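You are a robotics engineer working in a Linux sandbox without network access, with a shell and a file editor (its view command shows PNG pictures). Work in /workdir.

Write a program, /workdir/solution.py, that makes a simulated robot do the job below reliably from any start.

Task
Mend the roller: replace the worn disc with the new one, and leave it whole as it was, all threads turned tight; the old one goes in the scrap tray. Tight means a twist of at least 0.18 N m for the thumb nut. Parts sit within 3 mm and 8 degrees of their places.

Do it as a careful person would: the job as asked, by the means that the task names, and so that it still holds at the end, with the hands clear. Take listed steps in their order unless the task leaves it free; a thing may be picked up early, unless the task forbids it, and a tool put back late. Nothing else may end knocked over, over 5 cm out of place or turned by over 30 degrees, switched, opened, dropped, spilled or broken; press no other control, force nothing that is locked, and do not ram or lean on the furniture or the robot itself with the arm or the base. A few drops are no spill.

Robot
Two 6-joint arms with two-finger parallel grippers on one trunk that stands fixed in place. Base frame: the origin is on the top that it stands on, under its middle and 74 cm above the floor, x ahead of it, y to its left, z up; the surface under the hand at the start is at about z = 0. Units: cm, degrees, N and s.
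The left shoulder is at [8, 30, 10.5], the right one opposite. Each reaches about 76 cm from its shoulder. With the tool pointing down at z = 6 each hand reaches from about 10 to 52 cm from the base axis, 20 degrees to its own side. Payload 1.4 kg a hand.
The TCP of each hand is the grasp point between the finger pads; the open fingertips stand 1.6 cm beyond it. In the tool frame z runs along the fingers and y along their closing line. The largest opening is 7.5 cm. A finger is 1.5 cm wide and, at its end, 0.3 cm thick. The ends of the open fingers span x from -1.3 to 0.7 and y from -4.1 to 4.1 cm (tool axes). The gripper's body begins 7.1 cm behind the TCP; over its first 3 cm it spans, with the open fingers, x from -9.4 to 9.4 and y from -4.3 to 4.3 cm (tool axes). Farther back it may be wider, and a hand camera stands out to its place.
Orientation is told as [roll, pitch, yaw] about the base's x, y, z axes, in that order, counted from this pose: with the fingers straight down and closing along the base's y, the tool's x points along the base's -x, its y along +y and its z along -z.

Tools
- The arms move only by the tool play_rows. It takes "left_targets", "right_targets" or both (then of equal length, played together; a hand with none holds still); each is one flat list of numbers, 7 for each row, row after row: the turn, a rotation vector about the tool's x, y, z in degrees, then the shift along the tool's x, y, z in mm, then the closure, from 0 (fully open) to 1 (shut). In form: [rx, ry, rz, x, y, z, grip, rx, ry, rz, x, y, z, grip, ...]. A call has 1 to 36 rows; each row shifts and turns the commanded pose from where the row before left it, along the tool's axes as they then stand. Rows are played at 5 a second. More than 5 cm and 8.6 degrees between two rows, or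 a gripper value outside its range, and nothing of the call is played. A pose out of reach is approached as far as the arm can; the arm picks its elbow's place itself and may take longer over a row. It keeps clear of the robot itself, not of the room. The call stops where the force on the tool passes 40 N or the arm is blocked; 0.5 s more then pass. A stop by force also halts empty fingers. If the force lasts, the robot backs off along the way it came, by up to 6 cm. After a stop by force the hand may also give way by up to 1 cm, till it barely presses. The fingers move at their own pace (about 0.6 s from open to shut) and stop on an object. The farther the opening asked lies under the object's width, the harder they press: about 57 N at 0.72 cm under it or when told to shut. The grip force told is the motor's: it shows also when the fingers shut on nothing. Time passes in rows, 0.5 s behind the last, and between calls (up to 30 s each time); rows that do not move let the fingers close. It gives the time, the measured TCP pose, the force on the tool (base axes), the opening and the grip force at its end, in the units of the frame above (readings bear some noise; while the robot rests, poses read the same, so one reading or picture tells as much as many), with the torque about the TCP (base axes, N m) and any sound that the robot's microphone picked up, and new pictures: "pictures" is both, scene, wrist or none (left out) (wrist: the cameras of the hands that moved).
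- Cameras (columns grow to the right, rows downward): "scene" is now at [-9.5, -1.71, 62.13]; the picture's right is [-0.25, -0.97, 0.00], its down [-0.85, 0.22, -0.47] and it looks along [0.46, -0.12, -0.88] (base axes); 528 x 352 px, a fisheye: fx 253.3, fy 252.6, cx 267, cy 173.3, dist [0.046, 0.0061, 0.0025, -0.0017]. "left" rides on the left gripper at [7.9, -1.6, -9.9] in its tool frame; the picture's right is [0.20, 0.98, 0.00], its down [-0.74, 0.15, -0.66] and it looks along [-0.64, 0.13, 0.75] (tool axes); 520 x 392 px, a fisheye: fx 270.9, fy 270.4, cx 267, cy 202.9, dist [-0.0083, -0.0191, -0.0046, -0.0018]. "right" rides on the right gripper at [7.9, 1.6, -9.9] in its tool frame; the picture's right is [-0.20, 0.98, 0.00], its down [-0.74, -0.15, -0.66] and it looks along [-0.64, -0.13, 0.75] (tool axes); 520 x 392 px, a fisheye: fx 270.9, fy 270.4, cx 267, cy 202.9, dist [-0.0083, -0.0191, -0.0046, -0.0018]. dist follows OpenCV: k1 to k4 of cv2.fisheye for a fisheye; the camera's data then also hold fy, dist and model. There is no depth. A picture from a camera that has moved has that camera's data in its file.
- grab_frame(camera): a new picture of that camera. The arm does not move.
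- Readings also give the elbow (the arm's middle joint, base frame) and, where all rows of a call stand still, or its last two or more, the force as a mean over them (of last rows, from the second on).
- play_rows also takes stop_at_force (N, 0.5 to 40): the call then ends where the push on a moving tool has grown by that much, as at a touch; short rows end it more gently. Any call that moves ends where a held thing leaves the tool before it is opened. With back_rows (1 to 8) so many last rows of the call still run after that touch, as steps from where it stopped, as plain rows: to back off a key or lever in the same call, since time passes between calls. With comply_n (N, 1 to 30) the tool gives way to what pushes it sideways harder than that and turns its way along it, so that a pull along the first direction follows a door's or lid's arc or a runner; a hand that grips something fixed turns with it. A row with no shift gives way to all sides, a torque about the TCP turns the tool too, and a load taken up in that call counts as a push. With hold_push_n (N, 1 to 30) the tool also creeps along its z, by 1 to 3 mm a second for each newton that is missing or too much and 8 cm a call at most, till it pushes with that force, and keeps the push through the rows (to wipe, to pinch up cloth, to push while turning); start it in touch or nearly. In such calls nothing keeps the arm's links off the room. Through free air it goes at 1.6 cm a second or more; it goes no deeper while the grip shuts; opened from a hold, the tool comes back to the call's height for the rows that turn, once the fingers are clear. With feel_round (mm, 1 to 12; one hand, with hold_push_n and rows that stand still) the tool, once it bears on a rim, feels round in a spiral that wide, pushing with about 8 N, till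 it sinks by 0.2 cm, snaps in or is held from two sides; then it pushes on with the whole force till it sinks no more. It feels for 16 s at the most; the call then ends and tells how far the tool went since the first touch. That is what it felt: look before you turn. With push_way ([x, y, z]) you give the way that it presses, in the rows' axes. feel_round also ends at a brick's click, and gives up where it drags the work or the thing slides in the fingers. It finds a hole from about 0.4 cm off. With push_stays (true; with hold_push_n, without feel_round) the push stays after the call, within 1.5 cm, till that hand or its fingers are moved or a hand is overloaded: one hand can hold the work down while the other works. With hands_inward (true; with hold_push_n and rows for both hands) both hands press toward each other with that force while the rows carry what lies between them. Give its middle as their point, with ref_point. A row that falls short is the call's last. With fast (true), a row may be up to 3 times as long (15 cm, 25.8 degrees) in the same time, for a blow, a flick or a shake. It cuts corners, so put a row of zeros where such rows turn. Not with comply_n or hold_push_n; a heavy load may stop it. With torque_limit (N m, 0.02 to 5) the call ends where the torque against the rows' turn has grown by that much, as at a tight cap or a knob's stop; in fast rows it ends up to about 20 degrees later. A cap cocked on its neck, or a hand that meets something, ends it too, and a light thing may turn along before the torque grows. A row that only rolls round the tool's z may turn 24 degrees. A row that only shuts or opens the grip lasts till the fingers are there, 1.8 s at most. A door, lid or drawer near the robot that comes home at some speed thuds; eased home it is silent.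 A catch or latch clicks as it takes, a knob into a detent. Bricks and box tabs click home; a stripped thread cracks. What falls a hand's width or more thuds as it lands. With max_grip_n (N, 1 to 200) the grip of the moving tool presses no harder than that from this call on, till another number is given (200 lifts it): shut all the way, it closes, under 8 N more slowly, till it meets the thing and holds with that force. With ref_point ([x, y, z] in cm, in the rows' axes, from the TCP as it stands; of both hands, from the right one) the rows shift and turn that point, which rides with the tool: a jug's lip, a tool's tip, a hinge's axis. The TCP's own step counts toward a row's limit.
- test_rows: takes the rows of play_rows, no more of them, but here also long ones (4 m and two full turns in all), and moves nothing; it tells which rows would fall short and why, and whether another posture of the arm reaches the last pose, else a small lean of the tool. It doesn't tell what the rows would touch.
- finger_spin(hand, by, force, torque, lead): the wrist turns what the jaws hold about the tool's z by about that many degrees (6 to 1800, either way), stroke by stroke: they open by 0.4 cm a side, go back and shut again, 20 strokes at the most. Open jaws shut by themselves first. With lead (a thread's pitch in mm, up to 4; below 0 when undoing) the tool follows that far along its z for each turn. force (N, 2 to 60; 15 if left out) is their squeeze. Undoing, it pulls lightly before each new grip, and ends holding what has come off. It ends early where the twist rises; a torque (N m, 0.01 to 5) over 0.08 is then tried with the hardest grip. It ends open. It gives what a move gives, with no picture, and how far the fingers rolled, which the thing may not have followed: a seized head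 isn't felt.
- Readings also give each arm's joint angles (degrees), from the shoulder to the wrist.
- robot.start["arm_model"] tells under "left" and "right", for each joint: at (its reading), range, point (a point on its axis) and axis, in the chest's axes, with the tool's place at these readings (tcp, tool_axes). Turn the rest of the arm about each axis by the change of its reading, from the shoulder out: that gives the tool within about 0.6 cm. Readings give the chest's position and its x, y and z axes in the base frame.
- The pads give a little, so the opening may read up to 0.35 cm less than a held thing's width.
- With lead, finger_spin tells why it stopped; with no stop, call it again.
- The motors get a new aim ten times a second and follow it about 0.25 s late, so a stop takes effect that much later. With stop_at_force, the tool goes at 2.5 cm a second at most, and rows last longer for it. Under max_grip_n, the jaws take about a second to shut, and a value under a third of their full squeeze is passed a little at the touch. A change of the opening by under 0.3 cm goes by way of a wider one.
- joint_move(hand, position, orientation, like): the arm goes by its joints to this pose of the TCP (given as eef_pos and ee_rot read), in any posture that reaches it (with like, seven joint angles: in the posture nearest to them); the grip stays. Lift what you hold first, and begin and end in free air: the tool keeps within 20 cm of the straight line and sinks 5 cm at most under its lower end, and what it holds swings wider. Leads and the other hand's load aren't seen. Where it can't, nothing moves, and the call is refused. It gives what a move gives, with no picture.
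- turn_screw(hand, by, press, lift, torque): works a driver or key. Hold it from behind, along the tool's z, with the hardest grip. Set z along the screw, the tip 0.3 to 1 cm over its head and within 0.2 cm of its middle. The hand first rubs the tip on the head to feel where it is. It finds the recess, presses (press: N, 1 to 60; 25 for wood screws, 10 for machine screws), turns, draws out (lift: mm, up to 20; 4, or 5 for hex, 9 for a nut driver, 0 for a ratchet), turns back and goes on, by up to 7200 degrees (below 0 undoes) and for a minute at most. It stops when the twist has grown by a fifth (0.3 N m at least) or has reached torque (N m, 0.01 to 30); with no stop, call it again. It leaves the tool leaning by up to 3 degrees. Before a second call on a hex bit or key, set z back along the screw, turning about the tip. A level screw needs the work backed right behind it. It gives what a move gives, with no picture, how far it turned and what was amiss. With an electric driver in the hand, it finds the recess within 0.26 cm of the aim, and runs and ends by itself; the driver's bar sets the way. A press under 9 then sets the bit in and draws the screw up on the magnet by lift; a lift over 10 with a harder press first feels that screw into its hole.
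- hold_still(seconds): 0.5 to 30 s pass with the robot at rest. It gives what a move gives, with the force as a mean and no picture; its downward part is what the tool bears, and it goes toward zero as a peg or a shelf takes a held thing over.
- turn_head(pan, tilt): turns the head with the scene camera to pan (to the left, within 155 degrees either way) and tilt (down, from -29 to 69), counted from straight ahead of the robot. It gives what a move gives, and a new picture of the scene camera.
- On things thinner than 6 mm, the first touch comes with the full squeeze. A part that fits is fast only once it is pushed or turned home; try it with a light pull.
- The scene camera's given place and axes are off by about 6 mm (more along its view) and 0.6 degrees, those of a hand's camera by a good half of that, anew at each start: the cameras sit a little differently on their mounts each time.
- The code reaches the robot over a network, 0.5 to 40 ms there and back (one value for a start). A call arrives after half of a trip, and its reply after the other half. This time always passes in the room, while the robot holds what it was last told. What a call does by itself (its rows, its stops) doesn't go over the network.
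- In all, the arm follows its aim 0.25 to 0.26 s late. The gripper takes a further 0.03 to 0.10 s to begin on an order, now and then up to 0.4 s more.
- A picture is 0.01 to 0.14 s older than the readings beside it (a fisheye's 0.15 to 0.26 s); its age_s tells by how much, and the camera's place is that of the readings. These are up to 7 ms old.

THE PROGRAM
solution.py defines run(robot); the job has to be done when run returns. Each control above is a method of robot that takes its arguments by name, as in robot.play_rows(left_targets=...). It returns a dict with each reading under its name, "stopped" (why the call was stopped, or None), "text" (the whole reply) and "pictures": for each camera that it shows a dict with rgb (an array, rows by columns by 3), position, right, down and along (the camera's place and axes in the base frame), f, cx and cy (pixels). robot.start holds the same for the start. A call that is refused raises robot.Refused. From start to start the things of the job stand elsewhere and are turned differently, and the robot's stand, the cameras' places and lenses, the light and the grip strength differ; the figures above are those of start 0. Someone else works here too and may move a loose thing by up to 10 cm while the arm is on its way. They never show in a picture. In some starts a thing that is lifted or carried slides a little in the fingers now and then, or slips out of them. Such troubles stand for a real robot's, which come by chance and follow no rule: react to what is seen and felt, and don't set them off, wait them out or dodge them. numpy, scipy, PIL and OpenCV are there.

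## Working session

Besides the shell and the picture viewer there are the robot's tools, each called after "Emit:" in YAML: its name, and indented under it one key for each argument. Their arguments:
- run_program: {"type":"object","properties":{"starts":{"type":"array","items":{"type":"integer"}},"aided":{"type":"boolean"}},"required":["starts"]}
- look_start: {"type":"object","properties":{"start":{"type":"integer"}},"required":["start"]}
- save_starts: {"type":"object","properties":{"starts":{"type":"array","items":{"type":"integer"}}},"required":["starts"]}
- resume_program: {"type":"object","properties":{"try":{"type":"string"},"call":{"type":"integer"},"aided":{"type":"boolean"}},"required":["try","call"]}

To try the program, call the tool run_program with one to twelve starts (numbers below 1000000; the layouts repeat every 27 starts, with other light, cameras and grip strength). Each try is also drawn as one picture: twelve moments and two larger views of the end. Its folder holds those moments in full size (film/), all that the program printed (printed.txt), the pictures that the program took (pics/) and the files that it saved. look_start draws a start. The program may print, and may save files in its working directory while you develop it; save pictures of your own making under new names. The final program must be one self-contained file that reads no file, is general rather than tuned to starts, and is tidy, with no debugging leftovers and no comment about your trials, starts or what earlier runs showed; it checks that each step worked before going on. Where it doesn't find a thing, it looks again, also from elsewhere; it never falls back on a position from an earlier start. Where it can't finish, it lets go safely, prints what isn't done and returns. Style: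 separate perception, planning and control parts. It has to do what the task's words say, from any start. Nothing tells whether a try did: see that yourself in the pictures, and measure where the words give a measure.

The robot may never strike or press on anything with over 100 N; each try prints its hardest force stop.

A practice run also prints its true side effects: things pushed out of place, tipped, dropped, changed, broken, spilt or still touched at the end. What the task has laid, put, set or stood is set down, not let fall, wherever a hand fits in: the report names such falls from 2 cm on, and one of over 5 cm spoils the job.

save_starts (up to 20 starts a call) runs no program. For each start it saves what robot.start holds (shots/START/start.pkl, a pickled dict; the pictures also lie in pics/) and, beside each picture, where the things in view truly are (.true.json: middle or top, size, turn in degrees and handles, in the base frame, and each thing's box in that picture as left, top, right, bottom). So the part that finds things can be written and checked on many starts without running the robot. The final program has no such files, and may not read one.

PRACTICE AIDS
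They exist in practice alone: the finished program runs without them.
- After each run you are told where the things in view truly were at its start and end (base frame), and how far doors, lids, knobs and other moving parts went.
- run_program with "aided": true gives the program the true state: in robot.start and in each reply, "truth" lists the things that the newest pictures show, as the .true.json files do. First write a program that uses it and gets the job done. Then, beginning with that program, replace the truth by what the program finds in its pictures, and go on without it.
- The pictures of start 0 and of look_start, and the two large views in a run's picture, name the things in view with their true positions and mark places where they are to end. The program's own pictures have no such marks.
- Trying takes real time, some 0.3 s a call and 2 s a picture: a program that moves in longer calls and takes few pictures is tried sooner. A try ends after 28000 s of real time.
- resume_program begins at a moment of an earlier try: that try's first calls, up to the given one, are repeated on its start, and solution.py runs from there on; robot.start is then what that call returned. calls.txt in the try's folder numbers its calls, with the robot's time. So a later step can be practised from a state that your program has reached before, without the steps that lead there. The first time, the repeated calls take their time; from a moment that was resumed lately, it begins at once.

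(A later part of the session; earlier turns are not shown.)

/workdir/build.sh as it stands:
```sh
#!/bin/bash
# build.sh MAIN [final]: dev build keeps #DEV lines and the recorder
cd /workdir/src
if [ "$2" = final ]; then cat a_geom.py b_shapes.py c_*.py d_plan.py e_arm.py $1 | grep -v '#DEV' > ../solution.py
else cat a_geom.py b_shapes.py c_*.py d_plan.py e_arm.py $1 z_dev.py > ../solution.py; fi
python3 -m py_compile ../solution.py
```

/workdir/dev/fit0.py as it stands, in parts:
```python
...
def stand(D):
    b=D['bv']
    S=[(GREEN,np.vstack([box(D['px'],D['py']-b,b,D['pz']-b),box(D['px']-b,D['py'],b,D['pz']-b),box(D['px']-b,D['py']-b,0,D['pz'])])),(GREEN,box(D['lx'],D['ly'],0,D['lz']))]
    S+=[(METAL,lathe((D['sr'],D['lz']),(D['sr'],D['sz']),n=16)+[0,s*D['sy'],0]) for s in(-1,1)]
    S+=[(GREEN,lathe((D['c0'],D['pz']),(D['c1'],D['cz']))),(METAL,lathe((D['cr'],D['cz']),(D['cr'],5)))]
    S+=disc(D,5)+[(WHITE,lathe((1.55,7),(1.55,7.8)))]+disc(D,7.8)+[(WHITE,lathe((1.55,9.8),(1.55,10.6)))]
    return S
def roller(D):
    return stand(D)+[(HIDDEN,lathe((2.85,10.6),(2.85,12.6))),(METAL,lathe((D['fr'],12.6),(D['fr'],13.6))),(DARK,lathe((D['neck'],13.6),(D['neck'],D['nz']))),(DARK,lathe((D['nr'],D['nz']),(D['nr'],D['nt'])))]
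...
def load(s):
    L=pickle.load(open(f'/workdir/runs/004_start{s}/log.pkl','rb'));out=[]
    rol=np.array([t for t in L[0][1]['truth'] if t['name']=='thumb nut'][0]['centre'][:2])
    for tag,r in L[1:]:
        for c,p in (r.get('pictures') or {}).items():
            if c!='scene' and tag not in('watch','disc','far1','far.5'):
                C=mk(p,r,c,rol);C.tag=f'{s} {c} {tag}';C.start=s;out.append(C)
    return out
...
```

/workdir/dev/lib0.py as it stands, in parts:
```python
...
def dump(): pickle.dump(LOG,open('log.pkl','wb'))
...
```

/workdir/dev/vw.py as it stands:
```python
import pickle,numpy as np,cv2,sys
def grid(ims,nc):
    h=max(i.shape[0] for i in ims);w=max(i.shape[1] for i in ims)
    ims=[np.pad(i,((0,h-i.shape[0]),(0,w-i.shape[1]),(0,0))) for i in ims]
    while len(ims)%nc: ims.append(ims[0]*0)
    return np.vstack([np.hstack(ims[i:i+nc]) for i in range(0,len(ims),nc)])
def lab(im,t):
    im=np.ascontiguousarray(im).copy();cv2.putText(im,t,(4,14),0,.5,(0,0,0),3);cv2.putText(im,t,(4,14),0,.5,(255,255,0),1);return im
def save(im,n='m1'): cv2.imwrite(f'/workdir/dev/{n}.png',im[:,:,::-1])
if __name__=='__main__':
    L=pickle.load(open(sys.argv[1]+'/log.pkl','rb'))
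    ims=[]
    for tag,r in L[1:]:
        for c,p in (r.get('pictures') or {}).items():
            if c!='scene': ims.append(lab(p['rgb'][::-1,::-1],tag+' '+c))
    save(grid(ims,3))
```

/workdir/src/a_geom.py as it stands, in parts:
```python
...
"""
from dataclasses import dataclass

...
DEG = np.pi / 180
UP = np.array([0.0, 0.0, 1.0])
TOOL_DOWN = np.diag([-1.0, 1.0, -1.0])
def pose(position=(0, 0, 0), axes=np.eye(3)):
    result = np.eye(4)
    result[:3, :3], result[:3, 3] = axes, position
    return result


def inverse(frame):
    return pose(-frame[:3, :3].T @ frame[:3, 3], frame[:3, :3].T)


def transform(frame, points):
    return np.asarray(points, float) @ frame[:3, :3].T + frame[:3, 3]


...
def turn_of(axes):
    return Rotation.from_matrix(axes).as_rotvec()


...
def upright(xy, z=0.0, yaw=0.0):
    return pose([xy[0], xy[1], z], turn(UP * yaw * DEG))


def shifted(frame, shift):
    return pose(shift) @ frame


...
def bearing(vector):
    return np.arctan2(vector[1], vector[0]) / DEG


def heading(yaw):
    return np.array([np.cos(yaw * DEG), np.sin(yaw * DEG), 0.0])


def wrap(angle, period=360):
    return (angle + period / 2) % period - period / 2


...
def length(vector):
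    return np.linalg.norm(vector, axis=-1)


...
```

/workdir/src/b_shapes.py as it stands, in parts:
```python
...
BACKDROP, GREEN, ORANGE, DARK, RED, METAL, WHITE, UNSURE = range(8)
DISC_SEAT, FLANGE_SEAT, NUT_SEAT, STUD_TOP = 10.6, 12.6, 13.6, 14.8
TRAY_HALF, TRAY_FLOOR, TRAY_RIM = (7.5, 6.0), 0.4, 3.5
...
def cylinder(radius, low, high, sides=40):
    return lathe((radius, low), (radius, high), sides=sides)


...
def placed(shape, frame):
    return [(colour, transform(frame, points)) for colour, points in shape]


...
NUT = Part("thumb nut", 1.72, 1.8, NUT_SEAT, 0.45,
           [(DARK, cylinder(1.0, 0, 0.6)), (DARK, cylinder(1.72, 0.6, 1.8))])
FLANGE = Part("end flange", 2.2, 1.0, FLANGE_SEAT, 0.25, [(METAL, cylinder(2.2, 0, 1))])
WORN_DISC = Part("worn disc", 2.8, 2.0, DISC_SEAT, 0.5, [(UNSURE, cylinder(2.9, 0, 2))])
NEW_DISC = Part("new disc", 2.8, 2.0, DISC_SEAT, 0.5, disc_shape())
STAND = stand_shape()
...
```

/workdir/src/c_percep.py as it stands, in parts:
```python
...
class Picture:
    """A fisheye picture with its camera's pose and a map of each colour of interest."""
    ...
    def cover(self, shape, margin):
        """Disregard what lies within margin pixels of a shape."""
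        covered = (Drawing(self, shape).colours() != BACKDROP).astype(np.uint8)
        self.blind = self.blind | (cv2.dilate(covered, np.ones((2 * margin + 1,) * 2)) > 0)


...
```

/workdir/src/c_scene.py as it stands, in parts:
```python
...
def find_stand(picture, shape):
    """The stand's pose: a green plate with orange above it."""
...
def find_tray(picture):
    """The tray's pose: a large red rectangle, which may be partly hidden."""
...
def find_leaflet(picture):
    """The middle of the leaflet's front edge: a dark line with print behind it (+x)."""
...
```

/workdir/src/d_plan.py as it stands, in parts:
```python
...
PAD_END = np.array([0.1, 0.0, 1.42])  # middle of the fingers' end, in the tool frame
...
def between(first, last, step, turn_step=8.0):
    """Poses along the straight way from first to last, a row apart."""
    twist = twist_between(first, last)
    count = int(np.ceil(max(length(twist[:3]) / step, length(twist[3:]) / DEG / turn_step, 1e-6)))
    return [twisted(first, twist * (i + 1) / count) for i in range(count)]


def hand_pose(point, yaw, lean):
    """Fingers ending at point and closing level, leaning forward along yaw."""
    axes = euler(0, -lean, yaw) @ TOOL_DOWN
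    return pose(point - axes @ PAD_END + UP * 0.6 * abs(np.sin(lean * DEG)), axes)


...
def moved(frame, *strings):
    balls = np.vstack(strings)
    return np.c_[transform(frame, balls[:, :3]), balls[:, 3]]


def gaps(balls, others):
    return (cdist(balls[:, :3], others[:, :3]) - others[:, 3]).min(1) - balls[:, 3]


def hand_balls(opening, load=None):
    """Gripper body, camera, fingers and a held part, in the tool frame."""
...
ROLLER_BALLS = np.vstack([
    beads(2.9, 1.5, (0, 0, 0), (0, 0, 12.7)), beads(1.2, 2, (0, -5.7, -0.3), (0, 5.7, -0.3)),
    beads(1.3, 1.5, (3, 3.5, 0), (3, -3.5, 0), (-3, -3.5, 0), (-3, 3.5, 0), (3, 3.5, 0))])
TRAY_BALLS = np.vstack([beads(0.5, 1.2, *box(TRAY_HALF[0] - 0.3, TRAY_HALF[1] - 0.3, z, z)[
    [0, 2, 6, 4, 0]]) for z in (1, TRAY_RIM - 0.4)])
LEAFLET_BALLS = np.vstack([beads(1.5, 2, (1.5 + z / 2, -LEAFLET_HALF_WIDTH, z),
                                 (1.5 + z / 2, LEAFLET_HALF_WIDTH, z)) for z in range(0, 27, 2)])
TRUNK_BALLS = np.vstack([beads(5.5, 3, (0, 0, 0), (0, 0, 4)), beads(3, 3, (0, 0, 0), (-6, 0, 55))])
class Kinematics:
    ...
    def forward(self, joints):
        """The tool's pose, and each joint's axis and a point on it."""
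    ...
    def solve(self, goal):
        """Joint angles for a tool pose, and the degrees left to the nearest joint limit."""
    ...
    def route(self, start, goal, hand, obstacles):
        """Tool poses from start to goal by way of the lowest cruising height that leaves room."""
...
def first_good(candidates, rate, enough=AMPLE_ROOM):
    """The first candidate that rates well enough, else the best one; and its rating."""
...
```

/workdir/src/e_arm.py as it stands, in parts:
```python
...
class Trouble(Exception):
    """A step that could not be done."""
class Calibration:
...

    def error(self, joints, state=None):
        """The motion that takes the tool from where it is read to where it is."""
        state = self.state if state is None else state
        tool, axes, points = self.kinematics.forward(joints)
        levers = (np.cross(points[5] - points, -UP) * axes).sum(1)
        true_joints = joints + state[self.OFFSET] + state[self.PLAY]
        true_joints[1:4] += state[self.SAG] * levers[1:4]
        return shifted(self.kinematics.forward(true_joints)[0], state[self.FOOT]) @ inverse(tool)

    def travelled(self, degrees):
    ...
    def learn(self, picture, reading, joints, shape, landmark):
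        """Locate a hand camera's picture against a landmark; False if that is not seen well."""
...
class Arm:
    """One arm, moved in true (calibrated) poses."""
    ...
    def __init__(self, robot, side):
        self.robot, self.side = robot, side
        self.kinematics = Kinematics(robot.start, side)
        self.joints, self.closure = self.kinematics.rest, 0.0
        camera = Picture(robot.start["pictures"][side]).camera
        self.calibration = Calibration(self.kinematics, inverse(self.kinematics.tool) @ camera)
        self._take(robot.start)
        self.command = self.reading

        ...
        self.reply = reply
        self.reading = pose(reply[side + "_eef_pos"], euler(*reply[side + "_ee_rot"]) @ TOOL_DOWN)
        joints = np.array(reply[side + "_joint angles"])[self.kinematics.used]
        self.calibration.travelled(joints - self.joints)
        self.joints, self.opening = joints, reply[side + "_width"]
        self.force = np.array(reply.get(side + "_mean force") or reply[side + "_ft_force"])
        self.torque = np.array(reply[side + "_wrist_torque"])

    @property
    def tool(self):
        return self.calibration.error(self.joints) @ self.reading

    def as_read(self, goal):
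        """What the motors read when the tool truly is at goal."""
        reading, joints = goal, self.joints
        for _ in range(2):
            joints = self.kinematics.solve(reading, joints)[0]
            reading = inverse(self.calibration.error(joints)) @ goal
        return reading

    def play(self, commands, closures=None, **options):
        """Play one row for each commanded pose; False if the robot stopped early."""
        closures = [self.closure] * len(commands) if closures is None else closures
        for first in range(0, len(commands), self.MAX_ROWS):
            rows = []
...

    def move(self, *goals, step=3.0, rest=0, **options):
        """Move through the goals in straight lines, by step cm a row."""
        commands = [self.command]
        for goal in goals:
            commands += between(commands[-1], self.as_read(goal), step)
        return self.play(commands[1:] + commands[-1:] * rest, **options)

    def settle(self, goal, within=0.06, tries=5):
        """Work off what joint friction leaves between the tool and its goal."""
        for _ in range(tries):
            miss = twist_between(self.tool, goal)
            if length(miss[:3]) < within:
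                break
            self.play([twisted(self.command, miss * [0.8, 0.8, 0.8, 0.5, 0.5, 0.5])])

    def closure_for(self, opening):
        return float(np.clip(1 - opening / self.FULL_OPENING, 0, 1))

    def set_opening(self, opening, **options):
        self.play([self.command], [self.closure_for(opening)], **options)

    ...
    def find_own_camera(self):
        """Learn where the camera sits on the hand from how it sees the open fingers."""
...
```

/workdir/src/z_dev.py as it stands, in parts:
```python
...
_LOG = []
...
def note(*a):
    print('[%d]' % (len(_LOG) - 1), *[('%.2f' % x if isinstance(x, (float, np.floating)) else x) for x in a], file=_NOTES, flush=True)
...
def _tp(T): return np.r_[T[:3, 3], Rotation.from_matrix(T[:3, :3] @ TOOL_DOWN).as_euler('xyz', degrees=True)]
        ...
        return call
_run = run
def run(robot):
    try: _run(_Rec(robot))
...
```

```bash
cd /workdir; python3 - <<'E'
a=open('src/a_geom.py').read()
a=a.replace("from dataclasses import dataclass","from copy import copy\nfrom dataclasses import dataclass")
open('src/a_geom.py','w').write(a)
e=open('src/e_arm.py').read()
e=e.replace('''    def error(self, joints, state=None):
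        """The motion that takes the tool from where it is read to where it is."""
        state = self.state if state is None else state
        tool, axes, points = self.kinematics.forward(joints)
        levers = (np.cross(points[5] - points, -UP) * axes).sum(1)
        true_joints = joints + state[self.OFFSET] + state[self.PLAY]
        true_joints[1:4] += state[self.SAG] * levers[1:4]
        return shifted(self.kinematics.forward(true_joints)[0], state[self.FOOT]) @ inverse(tool)
''','''    def model(self, joints, state=None):
        """The arm's true kinematics near a posture."""
        state = self.state if state is None else state
        _, axes, points = self.kinematics.forward(joints)
        levers = (np.cross(points[5] - points, -UP) * axes).sum(1)
        model = copy(self.kinematics)
        model.rest = model.rest - state[self.OFFSET] - state[self.PLAY]
        model.rest[1:4] -= state[self.SAG] * levers[1:4]
        model.points = model.points + state[self.FOOT]
        model.tool = shifted(model.tool, state[self.FOOT])
        return model

    def error(self, joints, state=None):
        """The motion that takes the tool from where it is read to where it is."""
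        read, true = (model.forward(joints)[0]
                      for model in (self.kinematics, self.model(joints, state)))
        return true @ inverse(read)
''')
e=e.replace('''        reading, joints = goal, self.joints
        for _ in range(2):
            joints = self.kinematics.solve(reading, joints)[0]
            reading = inverse(self.calibration.error(joints)) @ goal
        return reading
''','''        return inverse(self.calibration.error(self.model.solve(goal)[0])) @ goal
''')
e=e.replace('''    def as_read(self, goal):''','''    @property
    def model(self):
        return self.calibration.model(self.joints)

    @property
    def hand(self):
        return hand_balls(self.opening, self.load)

    def as_read(self, goal):''')
e=e.replace("self.joints, self.closure = self.kinematics.rest, 0.0","self.joints, self.closure, self.load = self.kinematics.rest, 0.0, None")
e=e.replace('''    def move(self, *goals, step=3.0, rest=0, **options):''','''    def move(self, *goals, step=4.5, turn_step=8.4, rest=0, **options):''')
e=e.replace("between(commands[-1], self.as_read(goal), step)","between(commands[-1], self.as_read(goal), step, turn_step)")
e=e.replace('''    def settle(self''','''    def travel(self, goal, obstacles):
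        poses, _ = self.model.route(self.tool, goal, self.hand, obstacles)
        if not self.move(*poses):
            raise Trouble(f"the {self.side} arm was held up on its way")

    def settle(self''')
open('src/e_arm.py','w').write(e)
z=open('src/z_dev.py').read()
z=z.replace("_run = run\n","""import glob as _gl, io as _io
_BASE = [0]
def _key(r): return (r['time'], r.get('left_eef_pos'), r.get('right_eef_pos'))
class _P(_pk.Pickler):
    def persistent_id(s, o):
        if isinstance(o, _Rec): return 'robot'
        if isinstance(o, Part): return [k for k, v in globals().items() if v is o][0]
        if isinstance(o, type) and globals().get(o.__name__) is o: return o.__name__
def checkpoint(job, index):
    b = _io.BytesIO(); _P(b).dump(job)
    n = max(i for i, l in enumerate(_LOG) if 'time' in l[2])
    if n: _pk.dump((_key(_LOG[n][2]), _BASE[0] + n, index, b.getvalue()), open('ck_%d_call%d.pkl' % (index, _BASE[0] + n), 'wb'))
    note('CHECKPOINT', index, 'call', _BASE[0] + n)
def restore(robot):
    for f in sorted(_gl.glob('/workdir/runs/*/ck_*.pkl'))[::-1]:
        key, n, index, data = _pk.load(open(f, 'rb'))
        if key == _key(robot.start):
            class U(_pk.Unpickler):
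                def persistent_load(s, i): return robot if i == 'robot' else globals()[i]
            _BASE[0] = n; note('RESTORED', f)
            return U(_io.BytesIO(data)).load(), index
    raise RuntimeError('no checkpoint %s' % (_key(robot.start),))
_run = run
""")
open('src/z_dev.py','w').write(z)
E
cat > src/f_job.py <<'E'
# ======================================================================================
# The job
# ======================================================================================

PITCH = 0.125
HEAD_POSES = ((0, 60), (-25, 60), (25, 60))


class Job:
    def __init__(self, robot):
        self.robot = robot
        self.arms = [Arm(robot, "left"), Arm(robot, "right")]
        self.stand = self.tray = self.leaflet = None
        self.mounted = [WORN_DISC, FLANGE, NUT]
        self.lying = {}  # pose of each part that lies on the table

    # ---- what is where

    def on_axis(self, height):
        return self.stand[:3, 3] + UP * height

    def roller_shape(self, hidden_from=None):
        shape = STAND + [solid for part in self.mounted
                         for solid in placed(part.shape, pose(UP * part.seat))]
        return shape + [(UNSURE, cylinder(0.8, DISC_SEAT + sum(p.height for p in self.mounted), STUD_TOP + 0.5))]

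    def other(self, arm):
        return self.arms[arm is self.arms[0]]

    def obstacles(self, arm, roller=True, but=None):
        other = self.other(arm)
        strings = [TRUNK_BALLS, *other.model.balls(other.joints, other.hand)]
        strings += [moved(frame, balls) for frame, balls in (
            (self.stand if roller else None, ROLLER_BALLS), (self.tray, TRAY_BALLS),
            (self.leaflet, LEAFLET_BALLS)) if frame is not None]
        strings += [np.r_[frame[:3, 3], part.radius]
                    for part, frame in self.lying.items() if part is not but]
        return np.vstack(strings)

    def travel(self, arm, goal):
        arm.travel(goal, self.obstacles(arm))

    def rest(self, arm):
        """Swing an arm out to its side, clear of the bench and of the head's view."""
        yaw = 35 * np.sign(arm.kinematics.foot[1])
        self.travel(arm, hand_pose(arm.kinematics.foot + 23 * heading(yaw) + 14 * UP, yaw, 10))

    def scene_picture(self, pan, tilt):
        picture = Picture(self.robot.turn_head(pan=pan, tilt=tilt)["pictures"]["scene"])
        for arm in self.arms:
            balls = np.vstack(arm.model.balls(arm.joints, arm.hand))
            picture.cover([(DARK, cylinder(r, -r, r, 8) + centre) for *centre, r in balls], 1)
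        return picture

    def survey(self):
        for arm in self.arms:
            drawn_back = [min(arm.tool[0, 3], arm.kinematics.foot[0] + 21), arm.tool[1, 3], 14]
            arm.move(pose(drawn_back, TOOL_DOWN), step=3)
            arm.find_own_camera()
            self.rest(arm)
        for head in HEAD_POSES:
            picture = self.scene_picture(*head)
            if self.stand is None:
                self.stand = find_stand(picture, self.roller_shape())
            if self.stand is not None:
                picture.cover(placed(self.roller_shape(), self.stand), 3)
                self.tray, self.leaflet = find_tray(picture), find_leaflet(picture)
                if self.tray is not None:
                    return
        raise Trouble("the roller or the scrap tray was not found")

    def look(self, arm):
        """A hand camera's picture, located against the stand where that is in view."""
        picture = arm.look()
        picture.located = arm.calibration.learn(picture, arm.reading, arm.joints, self.roller_shape(), self.stand)
        return picture

    def watch_roller(self, arm):
        """Bring a hand to where its camera sees the roller from the side."""
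        facing, obstacles = arm.kinematics.facing(self.on_axis(0)), self.obstacles(arm)
        side = -np.sign(arm.kinematics.foot[1])
        views = [hand_pose(self.on_axis(13) - back * heading(facing + side * yaw), facing + side * yaw, 25)
                 for yaw in YAW_CHOICES for back in (14, 12)]
        view, room = first_good(views, lambda view: arm.model.room([view], arm.hand, obstacles))
        note('watch', _tp(view), room)  #DEV
        self.travel(arm, view)
        return self.look(arm)

    def calibrate(self, arm):
        self.watch_roller(arm)
        facing = arm.kinematics.facing(self.on_axis(0))
        for yaw in facing + np.array([35, -35, 0]):
            lean = self.lean_at_roller(arm, 17.5, 35)
            self.travel(arm, hand_pose(self.on_axis(17.5) - 2 * heading(yaw), yaw, lean))
            self.look(arm)

    def lean_at_roller(self, arm, height, swing):
        """The least lean at which the hand can swing to both sides at a height on the roller."""
        facing, obstacles = arm.kinematics.facing(self.on_axis(0)), self.obstacles(arm, False)
        return first_good(range(15, 41, 5), lambda lean: arm.model.room(
            [hand_pose(self.on_axis(height), facing + yaw, lean) for yaw in (-swing, swing)],
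            arm.hand, obstacles), 1.5)[0]

    def nearer_arm(self, point):
        return min(self.arms, key=lambda arm: length(point - arm.kinematics.foot))

    # ---- the nut

    def unscrew(self, arm):
        facing = arm.kinematics.facing(self.on_axis(0))
        swing = 68
        lean = self.lean_at_roller(arm, 16, swing)
        height = NUT.seat + NUT.tip_height
        note('unscrew', arm.side, lean)  #DEV

        def grip(yaw, lift=0.0):
            return hand_pose(self.on_axis(height + lift), facing + yaw, lean)

        arm.set_opening(5)
        self.travel(arm, grip(0, 3))
        arm.move(grip(0), grip(-swing), step=1.5)
        for stroke in range(60):
            if stroke % 8 == 0:
                self.look(arm)
                arm.settle(grip(-swing), 0.1, 3)
                if stroke == 0: self.mounted.remove(NUT)
            arm.set_opening(0)
            before = arm.tool[2, 3]
            quick = dict(fast=True, turn_step=18) if stroke else {}
            arm.move(*[grip(yaw, 0.8 * (yaw > swing / 2)) for yaw in np.linspace(-swing, swing, 10)[1:]], **quick)
            note('rise', stroke, arm.tool[2, 3] - before, _tp(arm.tool))  #DEV
            if arm.tool[2, 3] - before > 0.45:
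                arm.load, arm.lean = NUT, lean
                arm.move(grip(swing - 10, 1.5), grip(0, 2))
                return
            height += PITCH * 2 * swing / 360
            arm.play([arm.as_read(grip(swing))] * 2, [1.0, arm.closure_for(5)])
            arm.move(*[grip(yaw) for yaw in np.linspace(swing, -swing, 8)[1:]], fast=True, turn_step=24)
        raise Trouble("the nut did not come off")

    # ---- carrying

    def pull_off(self, arm, part):
        facing = arm.kinematics.facing(self.on_axis(0))
        yaw = facing - wrap(facing - bearing(self.stand[:3, 0]) - 10, 20)
        clear = STUD_TOP + 1.5 + part.tip_height
        lean = self.lean_at_roller(arm, clear, 30)

        def grip(height):
            return hand_pose(self.on_axis(height), yaw, lean)

        arm.set_opening(2 * part.radius + 2)
        self.travel(arm, grip(clear))
        self.look(arm)
        arm.move(grip(part.seat + part.tip_height + 0.3), step=1)
        arm.settle(grip(part.seat + part.tip_height))
        self.look(arm)
        arm.set_opening(0)
        self.mounted.remove(part)
        arm.load, arm.lean = part, lean
        self.look(arm)
        arm.move(grip(clear), step=0.5)

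    def free_spot(self, arm, part):
        """A pose for setting the held part down near the roller with room all round."""
        obstacles, hand = self.obstacles(arm), hand_balls(2 * part.radius + 2, part)
        spots = TABLE[::8, ::8].reshape(-1, 3)
        spots = spots[(gaps(np.c_[spots, np.full(len(spots), part.radius)], obstacles) > 4)
                      & (spots[:, 0] < self.stand[0, 3] + 4) & (spots[:, 0] > 10)]
        spots = spots[np.argsort(length(spots - self.on_axis(0)))][:80]
        grips = (hand_pose(spot + UP * part.tip_height, arm.kinematics.facing(spot) + yaw, arm.lean)
                 for spot in spots for yaw in (0, 30, -30))
        grip, room = first_good(grips, lambda grip: arm.model.room([grip, shifted(grip, 6 * UP)], hand, obstacles), 3.5)
        note('spot', _tp(grip), room)  #DEV
        return grip

    def set_down(self, arm, grip):
        part = arm.load
        self.travel(arm, shifted(grip, 6 * UP))
        self.look(arm)
        arm.move(shifted(grip, 0.6 * UP), step=1.5)
        for depth in np.arange(0.4, 2, 0.3):
            arm.move(shifted(grip, -depth * UP), step=0.3, rest=2)
            note('down', depth, arm.tool[2, 3] - grip[2, 3])  #DEV
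            if arm.tool[2, 3] - grip[2, 3] + depth > 0.6:
                break
        arm.move(arm.tool)
        arm.set_opening(2 * part.radius + 2)
        arm.load = None
        self.look(arm)
        self.lying[part] = upright(transform(arm.tool, PAD_END))
        arm.move(shifted(grip, 6 * UP), step=1.5)
        self.look(arm)


E
cat > src/x2.py <<'E'
def s_survey(J):
    J.survey()
    T=J.robot.start['truth'];d=[t for t in T if t['name']=='disc' and t['centre'][2]<2][0]
    J.off=J.stand[:3,3]-np.r_[[t for t in T if t['name']=='thumb nut'][0]['centre'][:2],0]
    note('OFF',J.off)
    J.lying[NEW_DISC]=upright(np.array(d['centre'])+J.off,0,d['yaw']+90)
    A=J.nearer_arm(J.on_axis(0));B=J.other(A)
    for z in (2,14):
      for r in (24,22,20,18,16):
        g=hand_pose(A.kinematics.foot+r*heading(35*np.sign(A.kinematics.foot[1]))+z*UP,35*np.sign(A.kinematics.foot[1]),25);s=inverse(A.command)@g
        note(z,r,A.kinematics.room([g],A.hand,TRUNK_BALLS),J.robot.test_rows(**{A.side+'_targets':[float(v) for v in(*(turn_of(s[:3,:3])/DEG),*(10*s[:3,3]),0)]})['text'][:150])
    J.calibrate(B);J.rest(B);J.calibrate(A)
def s_unscrew(J): J.unscrew(J.nearer_arm(J.on_axis(0)))
def s_nut(J):
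    A=J.nearer_arm(J.on_axis(0));B=J.other(A)
    J.look(A);J.watch_roller(B);J.rest(B)
    J.set_down(A,J.free_spot(A,NUT))
def s_flange(J):
    A=J.nearer_arm(J.on_axis(0));B=J.other(A)
    J.pull_off(A,FLANGE);J.look(A);J.watch_roller(B);J.rest(B)
    J.set_down(A,J.free_spot(A,FLANGE))
def s_worn(J):
    A,B=J.arms;J.rest(B)
    J.pull_off(A,WORN_DISC);J.look(A)
    p=J.tray[:3,3]*[1,1,0]+UP*(TRAY_FLOOR+.5);ob=J.obstacles(A)
    g,room=first_good((hand_pose(p,A.kinematics.facing(p)+y,A.lean) for y in YAW_CHOICES),lambda g:A.model.room([g,shifted(g,6*UP)],A.hand,ob),1.5);note('tray',_tp(g),room)
    J.set_down(A,g);del J.lying[WORN_DISC]
    f=A.kinematics.facing(J.on_axis(0));J.travel(A,hand_pose(J.on_axis(17),f,A.lean));J.look(A)
    J.watch_roller(A);J.rest(A);J.scene_picture(0,60)
def s_new(J):
    A=J.arms[1];p=J.lying[NEW_DISC][:3,3]+.5*UP;ob=J.obstacles(A,but=NEW_DISC)
    lean=J.lean_at_roller(A,16.8,30);A.set_opening(7.5)
    g,room=first_good((hand_pose(p,A.kinematics.facing(p)+y,lean) for y in YAW_CHOICES),lambda g:A.model.room([g,shifted(g,8*UP)],A.hand,ob));note('new',_tp(g),room)
    J.travel(A,shifted(g,8*UP));J.look(A);A.move(shifted(g,3*UP));J.look(A);J.scene_picture(0,60)
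def run(robot):
    J,first=restore(robot) if robot.start['time']>0 else (Job(robot),0)
    for i,f in list(enumerate([s_survey,s_unscrew,s_nut,s_flange,s_worn,s_new]))[first:]:
        f(J);checkpoint(J,i+1)
E
./build.sh "f_job.py x2.py"
```

```text
(no output)
```

Emit:
run_program:
  starts: [0,3,13,24]
  aided: true

```text
start 0: the program ran to its end; ended at 257 s after 176 calls; force stops 0; side effects: none; picture: runs/006_start0/film.png
truly, at the start (base frame, cm): disc middle [26.0, 3.0, 6.0], turned -90.0 degrees; disc middle [26.0, 3.0, 8.8], turned -90.0 degrees; disc middle [15.9, -19.4, 1.0], turned 29.0 degrees; end flange middle [26.0, 3.0, 13.1], turned -90.0 degrees; thumb nut middle [26.0, 3.0, 14.5], turned -90.0 degrees; worn disc middle [26.0, 3.0, 11.6], turned -90.0 degrees; roll scrap top [21.2, 24.8, 0.4], turned -111.0 degrees; scrap tray middle [21.2, 24.8, 1.8], turned -111.0 degrees; roller leaflet middle [47.8, 12.3, 13.3], turned -91.0 degrees
truly, at the end (base frame, cm): disc middle [26.0, 3.0, 6.0], turned -90.0 degrees; nylon spacer middle [26.0, 3.0, 7.4], turned -90.0 degrees; disc middle [26.0, 3.0, 8.8], turned -90.0 degrees; nylon spacer middle [26.0, 3.0, 10.2], turned -90.0 degrees; disc middle [15.9, -19.4, 1.0], turned 29.0 degrees; end flange middle [18.8, -8.6, 0.5], turned -111.0 degrees; thumb nut middle [14.6, 9.2, 0.9], turned -129.0 degrees; worn disc middle [21.6, 25.2, 1.4], turned -115.0 degrees; roll scrap top [21.2, 24.8, 0.4], turned -111.0 degrees; scrap tray middle [21.2, 24.8, 1.8], turned -111.0 degrees; roller leaflet middle [47.8, 12.3, 13.3], turned -91.0 degrees

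start 3: the program ran to its end; ended at 265 s after 181 calls; force stops 0; side effects: none; picture: runs/006_start3/film.png
truly, at the start (base frame, cm): disc middle [26.0, -12.0, 6.0], turned -90.0 degrees; nylon spacer middle [26.0, -12.0, 7.4], turned -90.0 degrees; disc middle [26.0, -12.0, 8.8], turned -90.0 degrees; nylon spacer middle [26.0, -12.0, 10.2], turned -90.0 degrees; disc middle [21.0, -36.0, 1.0], turned -34.0 degrees; end flange middle [26.0, -12.0, 13.1], turned -90.0 degrees; thumb nut middle [26.0, -12.0, 14.5], turned -90.0 degrees; worn disc middle [26.0, -12.0, 11.6], turned -90.0 degrees; roll scrap top [14.4, 2.0, 0.4], turned -85.0 degrees; roller leaflet middle [44.6, -20.3, 13.3], turned -91.0 degrees; scrap tray middle [14.4, 2.0, 1.8], turned -85.0 degrees
truly, at the end (base frame, cm): disc middle [26.0, -12.0, 6.0], turned -90.0 degrees; nylon spacer middle [26.0, -12.0, 7.4], turned -90.0 degrees; disc middle [26.0, -12.0, 8.8], turned -90.0 degrees; nylon spacer middle [26.0, -12.0, 10.2], turned -90.0 degrees; disc middle [21.0, -36.0, 1.0], turned -34.0 degrees; end flange middle [27.6, -26.4, 0.5], turned -159.0 degrees; thumb nut middle [27.5, 1.6, 0.9], turned -154.0 degrees; worn disc middle [15.5, 1.7, 1.4], turned -161.0 degrees; roll scrap top [14.9, 1.3, 0.4], turned -85.0 degrees; roller leaflet middle [44.6, -20.3, 13.3], turned -91.0 degrees; scrap tray middle [14.9, 1.3, 1.8], turned -85.0 degrees

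start 13: the program ran to its end; ended at 266 s after 182 calls; force stops 0; side effects: none; picture: runs/006_start13/film.png
truly, at the start (base frame, cm): disc middle [31.0, -7.0, 6.0], turned -90.0 degrees; disc middle [31.0, -7.0, 8.8], turned -90.0 degrees; disc middle [29.2, 4.7, 1.0], turned 160.0 degrees; end flange middle [31.0, -7.0, 13.1], turned -90.0 degrees; thumb nut middle [31.0, -7.0, 14.5], turned -90.0 degrees; worn disc middle [31.0, -7.0, 11.6], turned -90.0 degrees; roll scrap top [35.9, 19.6, 0.4], turned -52.0 degrees; scrap tray middle [35.9, 19.6, 1.8], turned -52.0 degrees; roller leaflet middle [53.6, -14.8, 13.3], turned -89.0 degrees
truly, at the end (base frame, cm): disc middle [31.0, -7.0, 6.0], turned -90.0 degrees; nylon spacer middle [31.0, -7.0, 7.4], turned -90.0 degrees; disc middle [31.0, -7.0, 8.8], turned -90.0 degrees; nylon spacer middle [31.0, -7.0, 10.2], turned -90.0 degrees; disc middle [29.2, 4.7, 1.0], turned 160.0 degrees; end flange middle [27.9, -20.8, 0.5], turned -145.0 degrees; thumb nut middle [17.9, -9.1, 0.9], turned -86.0 degrees; worn disc middle [36.2, 20.4, 1.4], turned -36.0 degrees; roll scrap top [36.0, 20.5, 0.4], turned -52.0 degrees; scrap tray middle [36.0, 20.5, 1.8], turned -52.0 degrees; roller leaflet middle [53.6, -14.8, 13.3], turned -89.0 degrees

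start 24: the program ran to its end; ended at 252 s after 178 calls; force stops 0; side effects: none; picture: runs/006_start24/film.png
truly, at the start (base frame, cm): disc middle [26.0, 8.0, 6.0], turned -90.0 degrees; disc middle [26.0, 8.0, 8.8], turned -90.0 degrees; disc middle [34.8, -2.0, 1.0], turned 70.0 degrees; end flange middle [26.0, 8.0, 13.1], turned -90.0 degrees; thumb nut middle [26.0, 8.0, 14.5], turned -90.0 degrees; worn disc middle [26.0, 8.0, 11.6], turned -90.0 degrees; roll scrap top [25.9, 30.5, 0.4], turned -125.0 degrees; scrap tray middle [25.9, 30.5, 1.8], turned -125.0 degrees; roller leaflet middle [51.5, 5.6, 13.3], turned -92.0 degrees
truly, at the end (base frame, cm): disc middle [26.0, 8.0, 6.0], turned -90.0 degrees; nylon spacer middle [26.0, 8.0, 7.4], turned -90.0 degrees; disc middle [26.0, 8.0, 8.8], turned -90.0 degrees; nylon spacer middle [26.0, 8.0, 10.2], turned -90.0 degrees; disc middle [34.8, -2.0, 1.0], turned 70.0 degrees; end flange middle [12.0, 8.7, 0.5], turned -144.0 degrees; thumb nut middle [16.3, -1.4, 0.9], turned -173.0 degrees; worn disc middle [26.0, 30.9, 1.4], turned -69.0 degrees; roll scrap top [25.9, 30.5, 0.4], turned -125.0 degrees; roller leaflet middle [51.5, 5.6, 13.3], turned -92.0 degrees; scrap tray middle [25.9, 30.5, 1.8], turned -125.0 degrees
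```

```bash
cd /workdir; ls runs/006_start0; grep -v '  \. play' runs/006_start0/notes.txt | cut -c1-190 | head -120
```

```text
calls.txt
ck_1_call34.pkl
ck_2_call103.pkl
ck_3_call117.pkl
ck_4_call141.pkl
ck_5_call170.pkl
ck_6_call176.pkl
film
film.png
log.pkl
notes.txt
pics
printed.txt
solution.py
[2]      TRUTH disc [15.9, -19.4, 1.0] 29.00 0
[2]      TRUTH end flange [26.0, 3.0, 13.1] -90.00 0
[2]      TRUTH thumb nut [26.0, 3.0, 14.5] -90.00 0
[2]      TRUTH worn disc [26.0, 3.0, 11.6] -90.00 0
[2]      TRUTH scrap tray [21.2, 24.8, 1.8] -111.00 0
[2]      TRUTH roller leaflet [47.8, 12.3, 13.3] -91.00 0
[2] fingers left 250 0.92 [-0.33  0.24  0.53  0.25 -0.08 -0.1 ]
[2] route 7 5.64 2.50
[5] fingers right 240 0.83 [-0.33 -0.13  0.15  0.16  0.2   0.16]
[5] route 7 5.61 2.50
[7]   . turn_head
[7] stand 0.56 86 0.81 [25.48  3.54 -0.    0.    0.   -0.77]
[7] tray 1.00 78 0.84 [21.08 25.74 -0.11  0.    0.06 68.35]
[7] leaflet 1.00 [37.  13.5  0.   0.   0.  -2. ]
[7] OFF [-0.52  0.54 -0.  ]
[8] 2 24 3.72 every row is in reach
[9] 2 22 1.75 every row is in reach
[10] 2 20 -0.22 left hand would fall short: row 1 (row 1: the arm would meet the robot's body; short by 2.3 cm and 2.0 degrees; no clear posture reaches the last pose
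[11] 2 18 -2.16 left hand would fall short: row 1 (row 1: the arm would meet the robot's body; short by 3.8 cm and 4.0 degrees; no clear posture reaches the last pose
[12] 2 16 -4.00 left hand would fall short: row 1 (row 1: the arm would meet the robot's body; short by 5.1 cm and 5.0 degrees; no clear posture reaches the last pose
[13] 14 24 6.84 every row is in reach
[14] 14 22 5.48 every row is in reach
[15] 14 20 4.19 every row is in reach
[16] 14 18 2.99 every row is in reach
[17] 14 16 1.97 every row is in reach
[17] watch [ 18.19  -9.    14.58   0.   -25.    59.83] 7.09
[17] route 15 6.67 2.50
[19] register 285 0.85 [ 1.17 -0.95 -0.38 -1.57 -0.99  1.32]
[19] route 7 3.43 2.50
[21] register 228 0.72 [ 0.04 -0.08 -0.06  0.18 -0.05  0.09]
[21] route 11 3.40 2.50
[23] register 300 0.78 [-0.11  0.18  0.11  0.06 -0.33  0.27]
[23] route 7 3.25 2.50
[25] register 288 0.84 [ 0.04 -0.02 -0.02  0.08 -0.06 -0.05]
[25] route 19 3.36 2.50
[26] watch [ 16.87  15.22  14.58  -0.   -25.   -53.61] 3.01
[26] route 14 3.01 2.50
[28] register 253 0.83 [-0.18 -2.79  1.39 -3.02 -0.72  0.34]
[28] route 7 2.52 2.22
[30] register 269 0.75 [ 0.15  0.03 -0.61 -0.04  0.04  0.23]
[30] route 11 3.44 2.50
[32] register 267 0.83 [ 0.26  0.05 -0.07 -0.42  0.16  0.21]
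[32] route 6 3.45 2.50
[34] register 270 0.78 [-0.03  0.01 -0.02  0.02 -0.   -0.08]
[34] CHECKPOINT 1 call 34
[34] unscrew left 15
[35] route 2 2.03 1.73
[38] register 281 0.75 [ 0.07  0.07  0.01 -0.1   0.11  0.21]
[40] rise 0 0.07 [ 25.2    3.44  15.68   0.39 -14.23  14.12]
[44] rise 1 0.11 [ 25.19   3.43  15.81   0.29 -14.34  14.17]
[48] rise 2 0.09 [ 25.22   3.44  15.84   0.29 -14.25  14.39]
[52] rise 3 0.12 [ 25.17   3.45  15.9    0.19 -14.44  14.17]
[56] rise 4 0.10 [ 25.17   3.45  15.91   0.09 -13.93  14.21]
[60] rise 5 0.10 [ 25.21   3.46  16.     0.29 -14.36  14.48]
[64] rise 6 0.09 [ 25.16   3.48  15.91   0.58 -13.84  14.31]
[68] rise 7 0.10 [ 25.2    3.43  16.08   0.19 -14.45  14.28]
[71]      TRUTH thumb nut [26.0, 3.0, 14.9] -85.00 0
[71] register 209 0.74 [ 0.07  0.03  0.02 -0.05 -0.03  0.21]
[74] rise 8 0.12 [ 25.19   3.45  16.1    0.21 -14.23  14.1 ]
[78] rise 9 0.11 [ 25.16   3.42  16.12   0.41 -14.25  14.22]
[82] rise 10 0.10 [ 25.22   3.43  16.2    0.3  -14.13  14.04]
[86] rise 11 0.12 [ 25.16   3.44  16.27   0.5  -13.93  14.14]
[90] rise 12 0.11 [ 25.13   3.43  16.3    0.5  -13.74  14.26]
[94] rise 13 0.10 [ 25.19   3.43  16.34   0.3  -14.04  14.14]
[98] rise 14 0.09 [ 25.18   3.42  16.4    0.3  -14.02  13.94]
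[102] rise 15 0.58 [ 25.18   3.42  16.86  -0.2  -14.13  14.15]
[103] CHECKPOINT 2 call 103
[104]      TRUTH thumb nut [26.1, 3.0, 17.0] -144.00 1
[104] register 221 0.79 [-0.01  0.04 -0.04  0.09 -0.05 -0.04]
[104] watch [ 18.19  -9.    14.58   0.   -25.    59.83] 2.94
[104] route 15 2.55 2.50
[106] register 267 0.86 [-0.06 -0.   -0.06 -0.1   0.04  0.03]
[106] route 15 2.62 2.50
[107] spot [ 13.79  10.17   2.     0.   -15.   -38.15] 3.60
[107] route 8 -0.61 -0.91
[109]      TRUTH thumb nut [14.6, 9.3, 6.9] -129.00 1
[109] register 147 0.75 [-0.03 -0.06  0.07 -0.12 -0.04 -0.08]
[111] down 0.40 0.08
[112] down 0.70 0.06
[115]      TRUTH thumb nut [14.6, 9.2, 0.9] -129.00 0
[115] register 87 0.55 [-0.04 -0.06  0.1  -0.13 -0.08 -0.1 ]
[117] register 211 0.84 [-0.03 -0.01  0.05 -0.09  0.07 -0.04]
[117] CHECKPOINT 3 call 117
[118] route 10 1.78 1.69
[120] register 252 0.86 [ 0.06  0.1  -0.03  0.08  0.08  0.19]
[124] register 276 0.78 [-0.12  0.03 -0.01  0.1   0.1  -0.09]
[126]      TRUTH end flange [26.1, 3.1, 13.1] -90.00 0
[126] register 251 0.78 [ 0.    0.02 -0.01  0.06 -0.06 -0.08]
[128]      TRUTH end flange [26.0, 3.1, 16.6] -90.00 0
[128] register 223 0.81 [ 0.01  0.04 -0.03  0.04 -0.01  0.04]
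[128] watch [ 18.19  -9.    14.58   0.   -25.    59.83] 3.03
[128] route 15 2.69 2.50
[130]      TRUTH end flange [26.0, 3.1, 16.7] -90.00 0
[130] register 259 0.90 [-0.04  0.02 -0.03 -0.09  0.03  0.06]
[130] route 15 2.72 2.50
[131] spot [ 17.92  -7.74   1.8    0.   -15.   -72.45] 3.79
[131] route 8 -1.29 -1.57
[133]      TRUTH end flange [18.9, -8.5, 6.7] -111.00 1
[133] register 298 0.85 [-0.13 -0.03  0.14 -0.15 -0.02 -0.03]
[135] down 0.40 0.07
[136] down 0.70 0.06
[139]      TRUTH end flange [18.8, -8.6, 0.5] -111.00 0
[139] register 158 0.84 [ 0.03  0.07  0.09 -0.14 -0.11  0.27]
[141] register 304 0.87 [-0.01 -0.03  0.11  0.01  0.02  0.  ]
[141] CHECKPOINT 4 call 141
[141] route 2 7.36 2.50
[143] route 12 2.55 2.25
[145] register 215 0.82 [ 0.08  0.1  -0.04  0.11 -0.02  0.18]
[150] register 280 0.75 [-0.08  0.07 -0.07  0.13  0.1  -0.02]
[152] register 335 0.63 [-0.02  0.03 -0.02 -0.   -0.06 -0.09]
[154]      TRUTH worn disc [25.9, 3.2, 17.1] -90.00 0
[154] register 340 0.82 [ 0.    0.03 -0.04 -0.01 -0.07  0.03]
[154] tray [ 21.01  26.01   2.45  -0.   -15.   -75.75] 1.39
[154] route 10 -1.63 -1.93
[156]      TRUTH worn disc [21.4, 25.2, 7.3] -115.00 0
[156] register 139 0.80 [-0.22  0.02 -0.2   0.21  0.26 -0.14]
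[158] down 0.40 -0.02
[159] down 0.70 -0.03
[162]      TRUTH worn disc [21.6, 25.2, 1.4] -115.00 0
[162] register 22 0.26 [-0.13 -0.02 -0.08  0.06  0.13 -0.13]
```

```bash
cd /workdir/dev; cat > pics.py <<'E'
# pics.py run ncols scale idx...
from sol import *
L=pickle.load(open('/workdir/runs/'+sys.argv[1]+'/log.pkl','rb'))
idx=[int(a) for a in sys.argv[4:]] or [i for i,l in enumerate(L) if i and l[2].get('pictures')]
if len(idx)==1 and idx[0]<0: idx=[i for i,l in enumerate(L) if i>=-idx[0] and l[2].get('pictures')]
ims=[]
for i in idx:
    for c,p in L[i][2]['pictures'].items():
        im=p['rgb'] if c=='scene' else p['rgb'][::-1,::-1]
        ims.append(lab(cv2.resize(im,None,fx=float(sys.argv[3]),fy=float(sys.argv[3]),interpolation=cv2.INTER_AREA if float(sys.argv[3])<1 else cv2.INTER_CUBIC),'%d %s'%(i,c)))
save(grid(ims,int(sys.argv[2])));print(idx)
E
python3 pics.py 006_start0 6 0.55 -85
```

```text
[104, 106, 109, 115, 117, 120, 124, 126, 128, 130, 133, 139, 141, 145, 150, 152, 154, 156, 162, 164, 166, 168, 170, 173, 175, 176]
```

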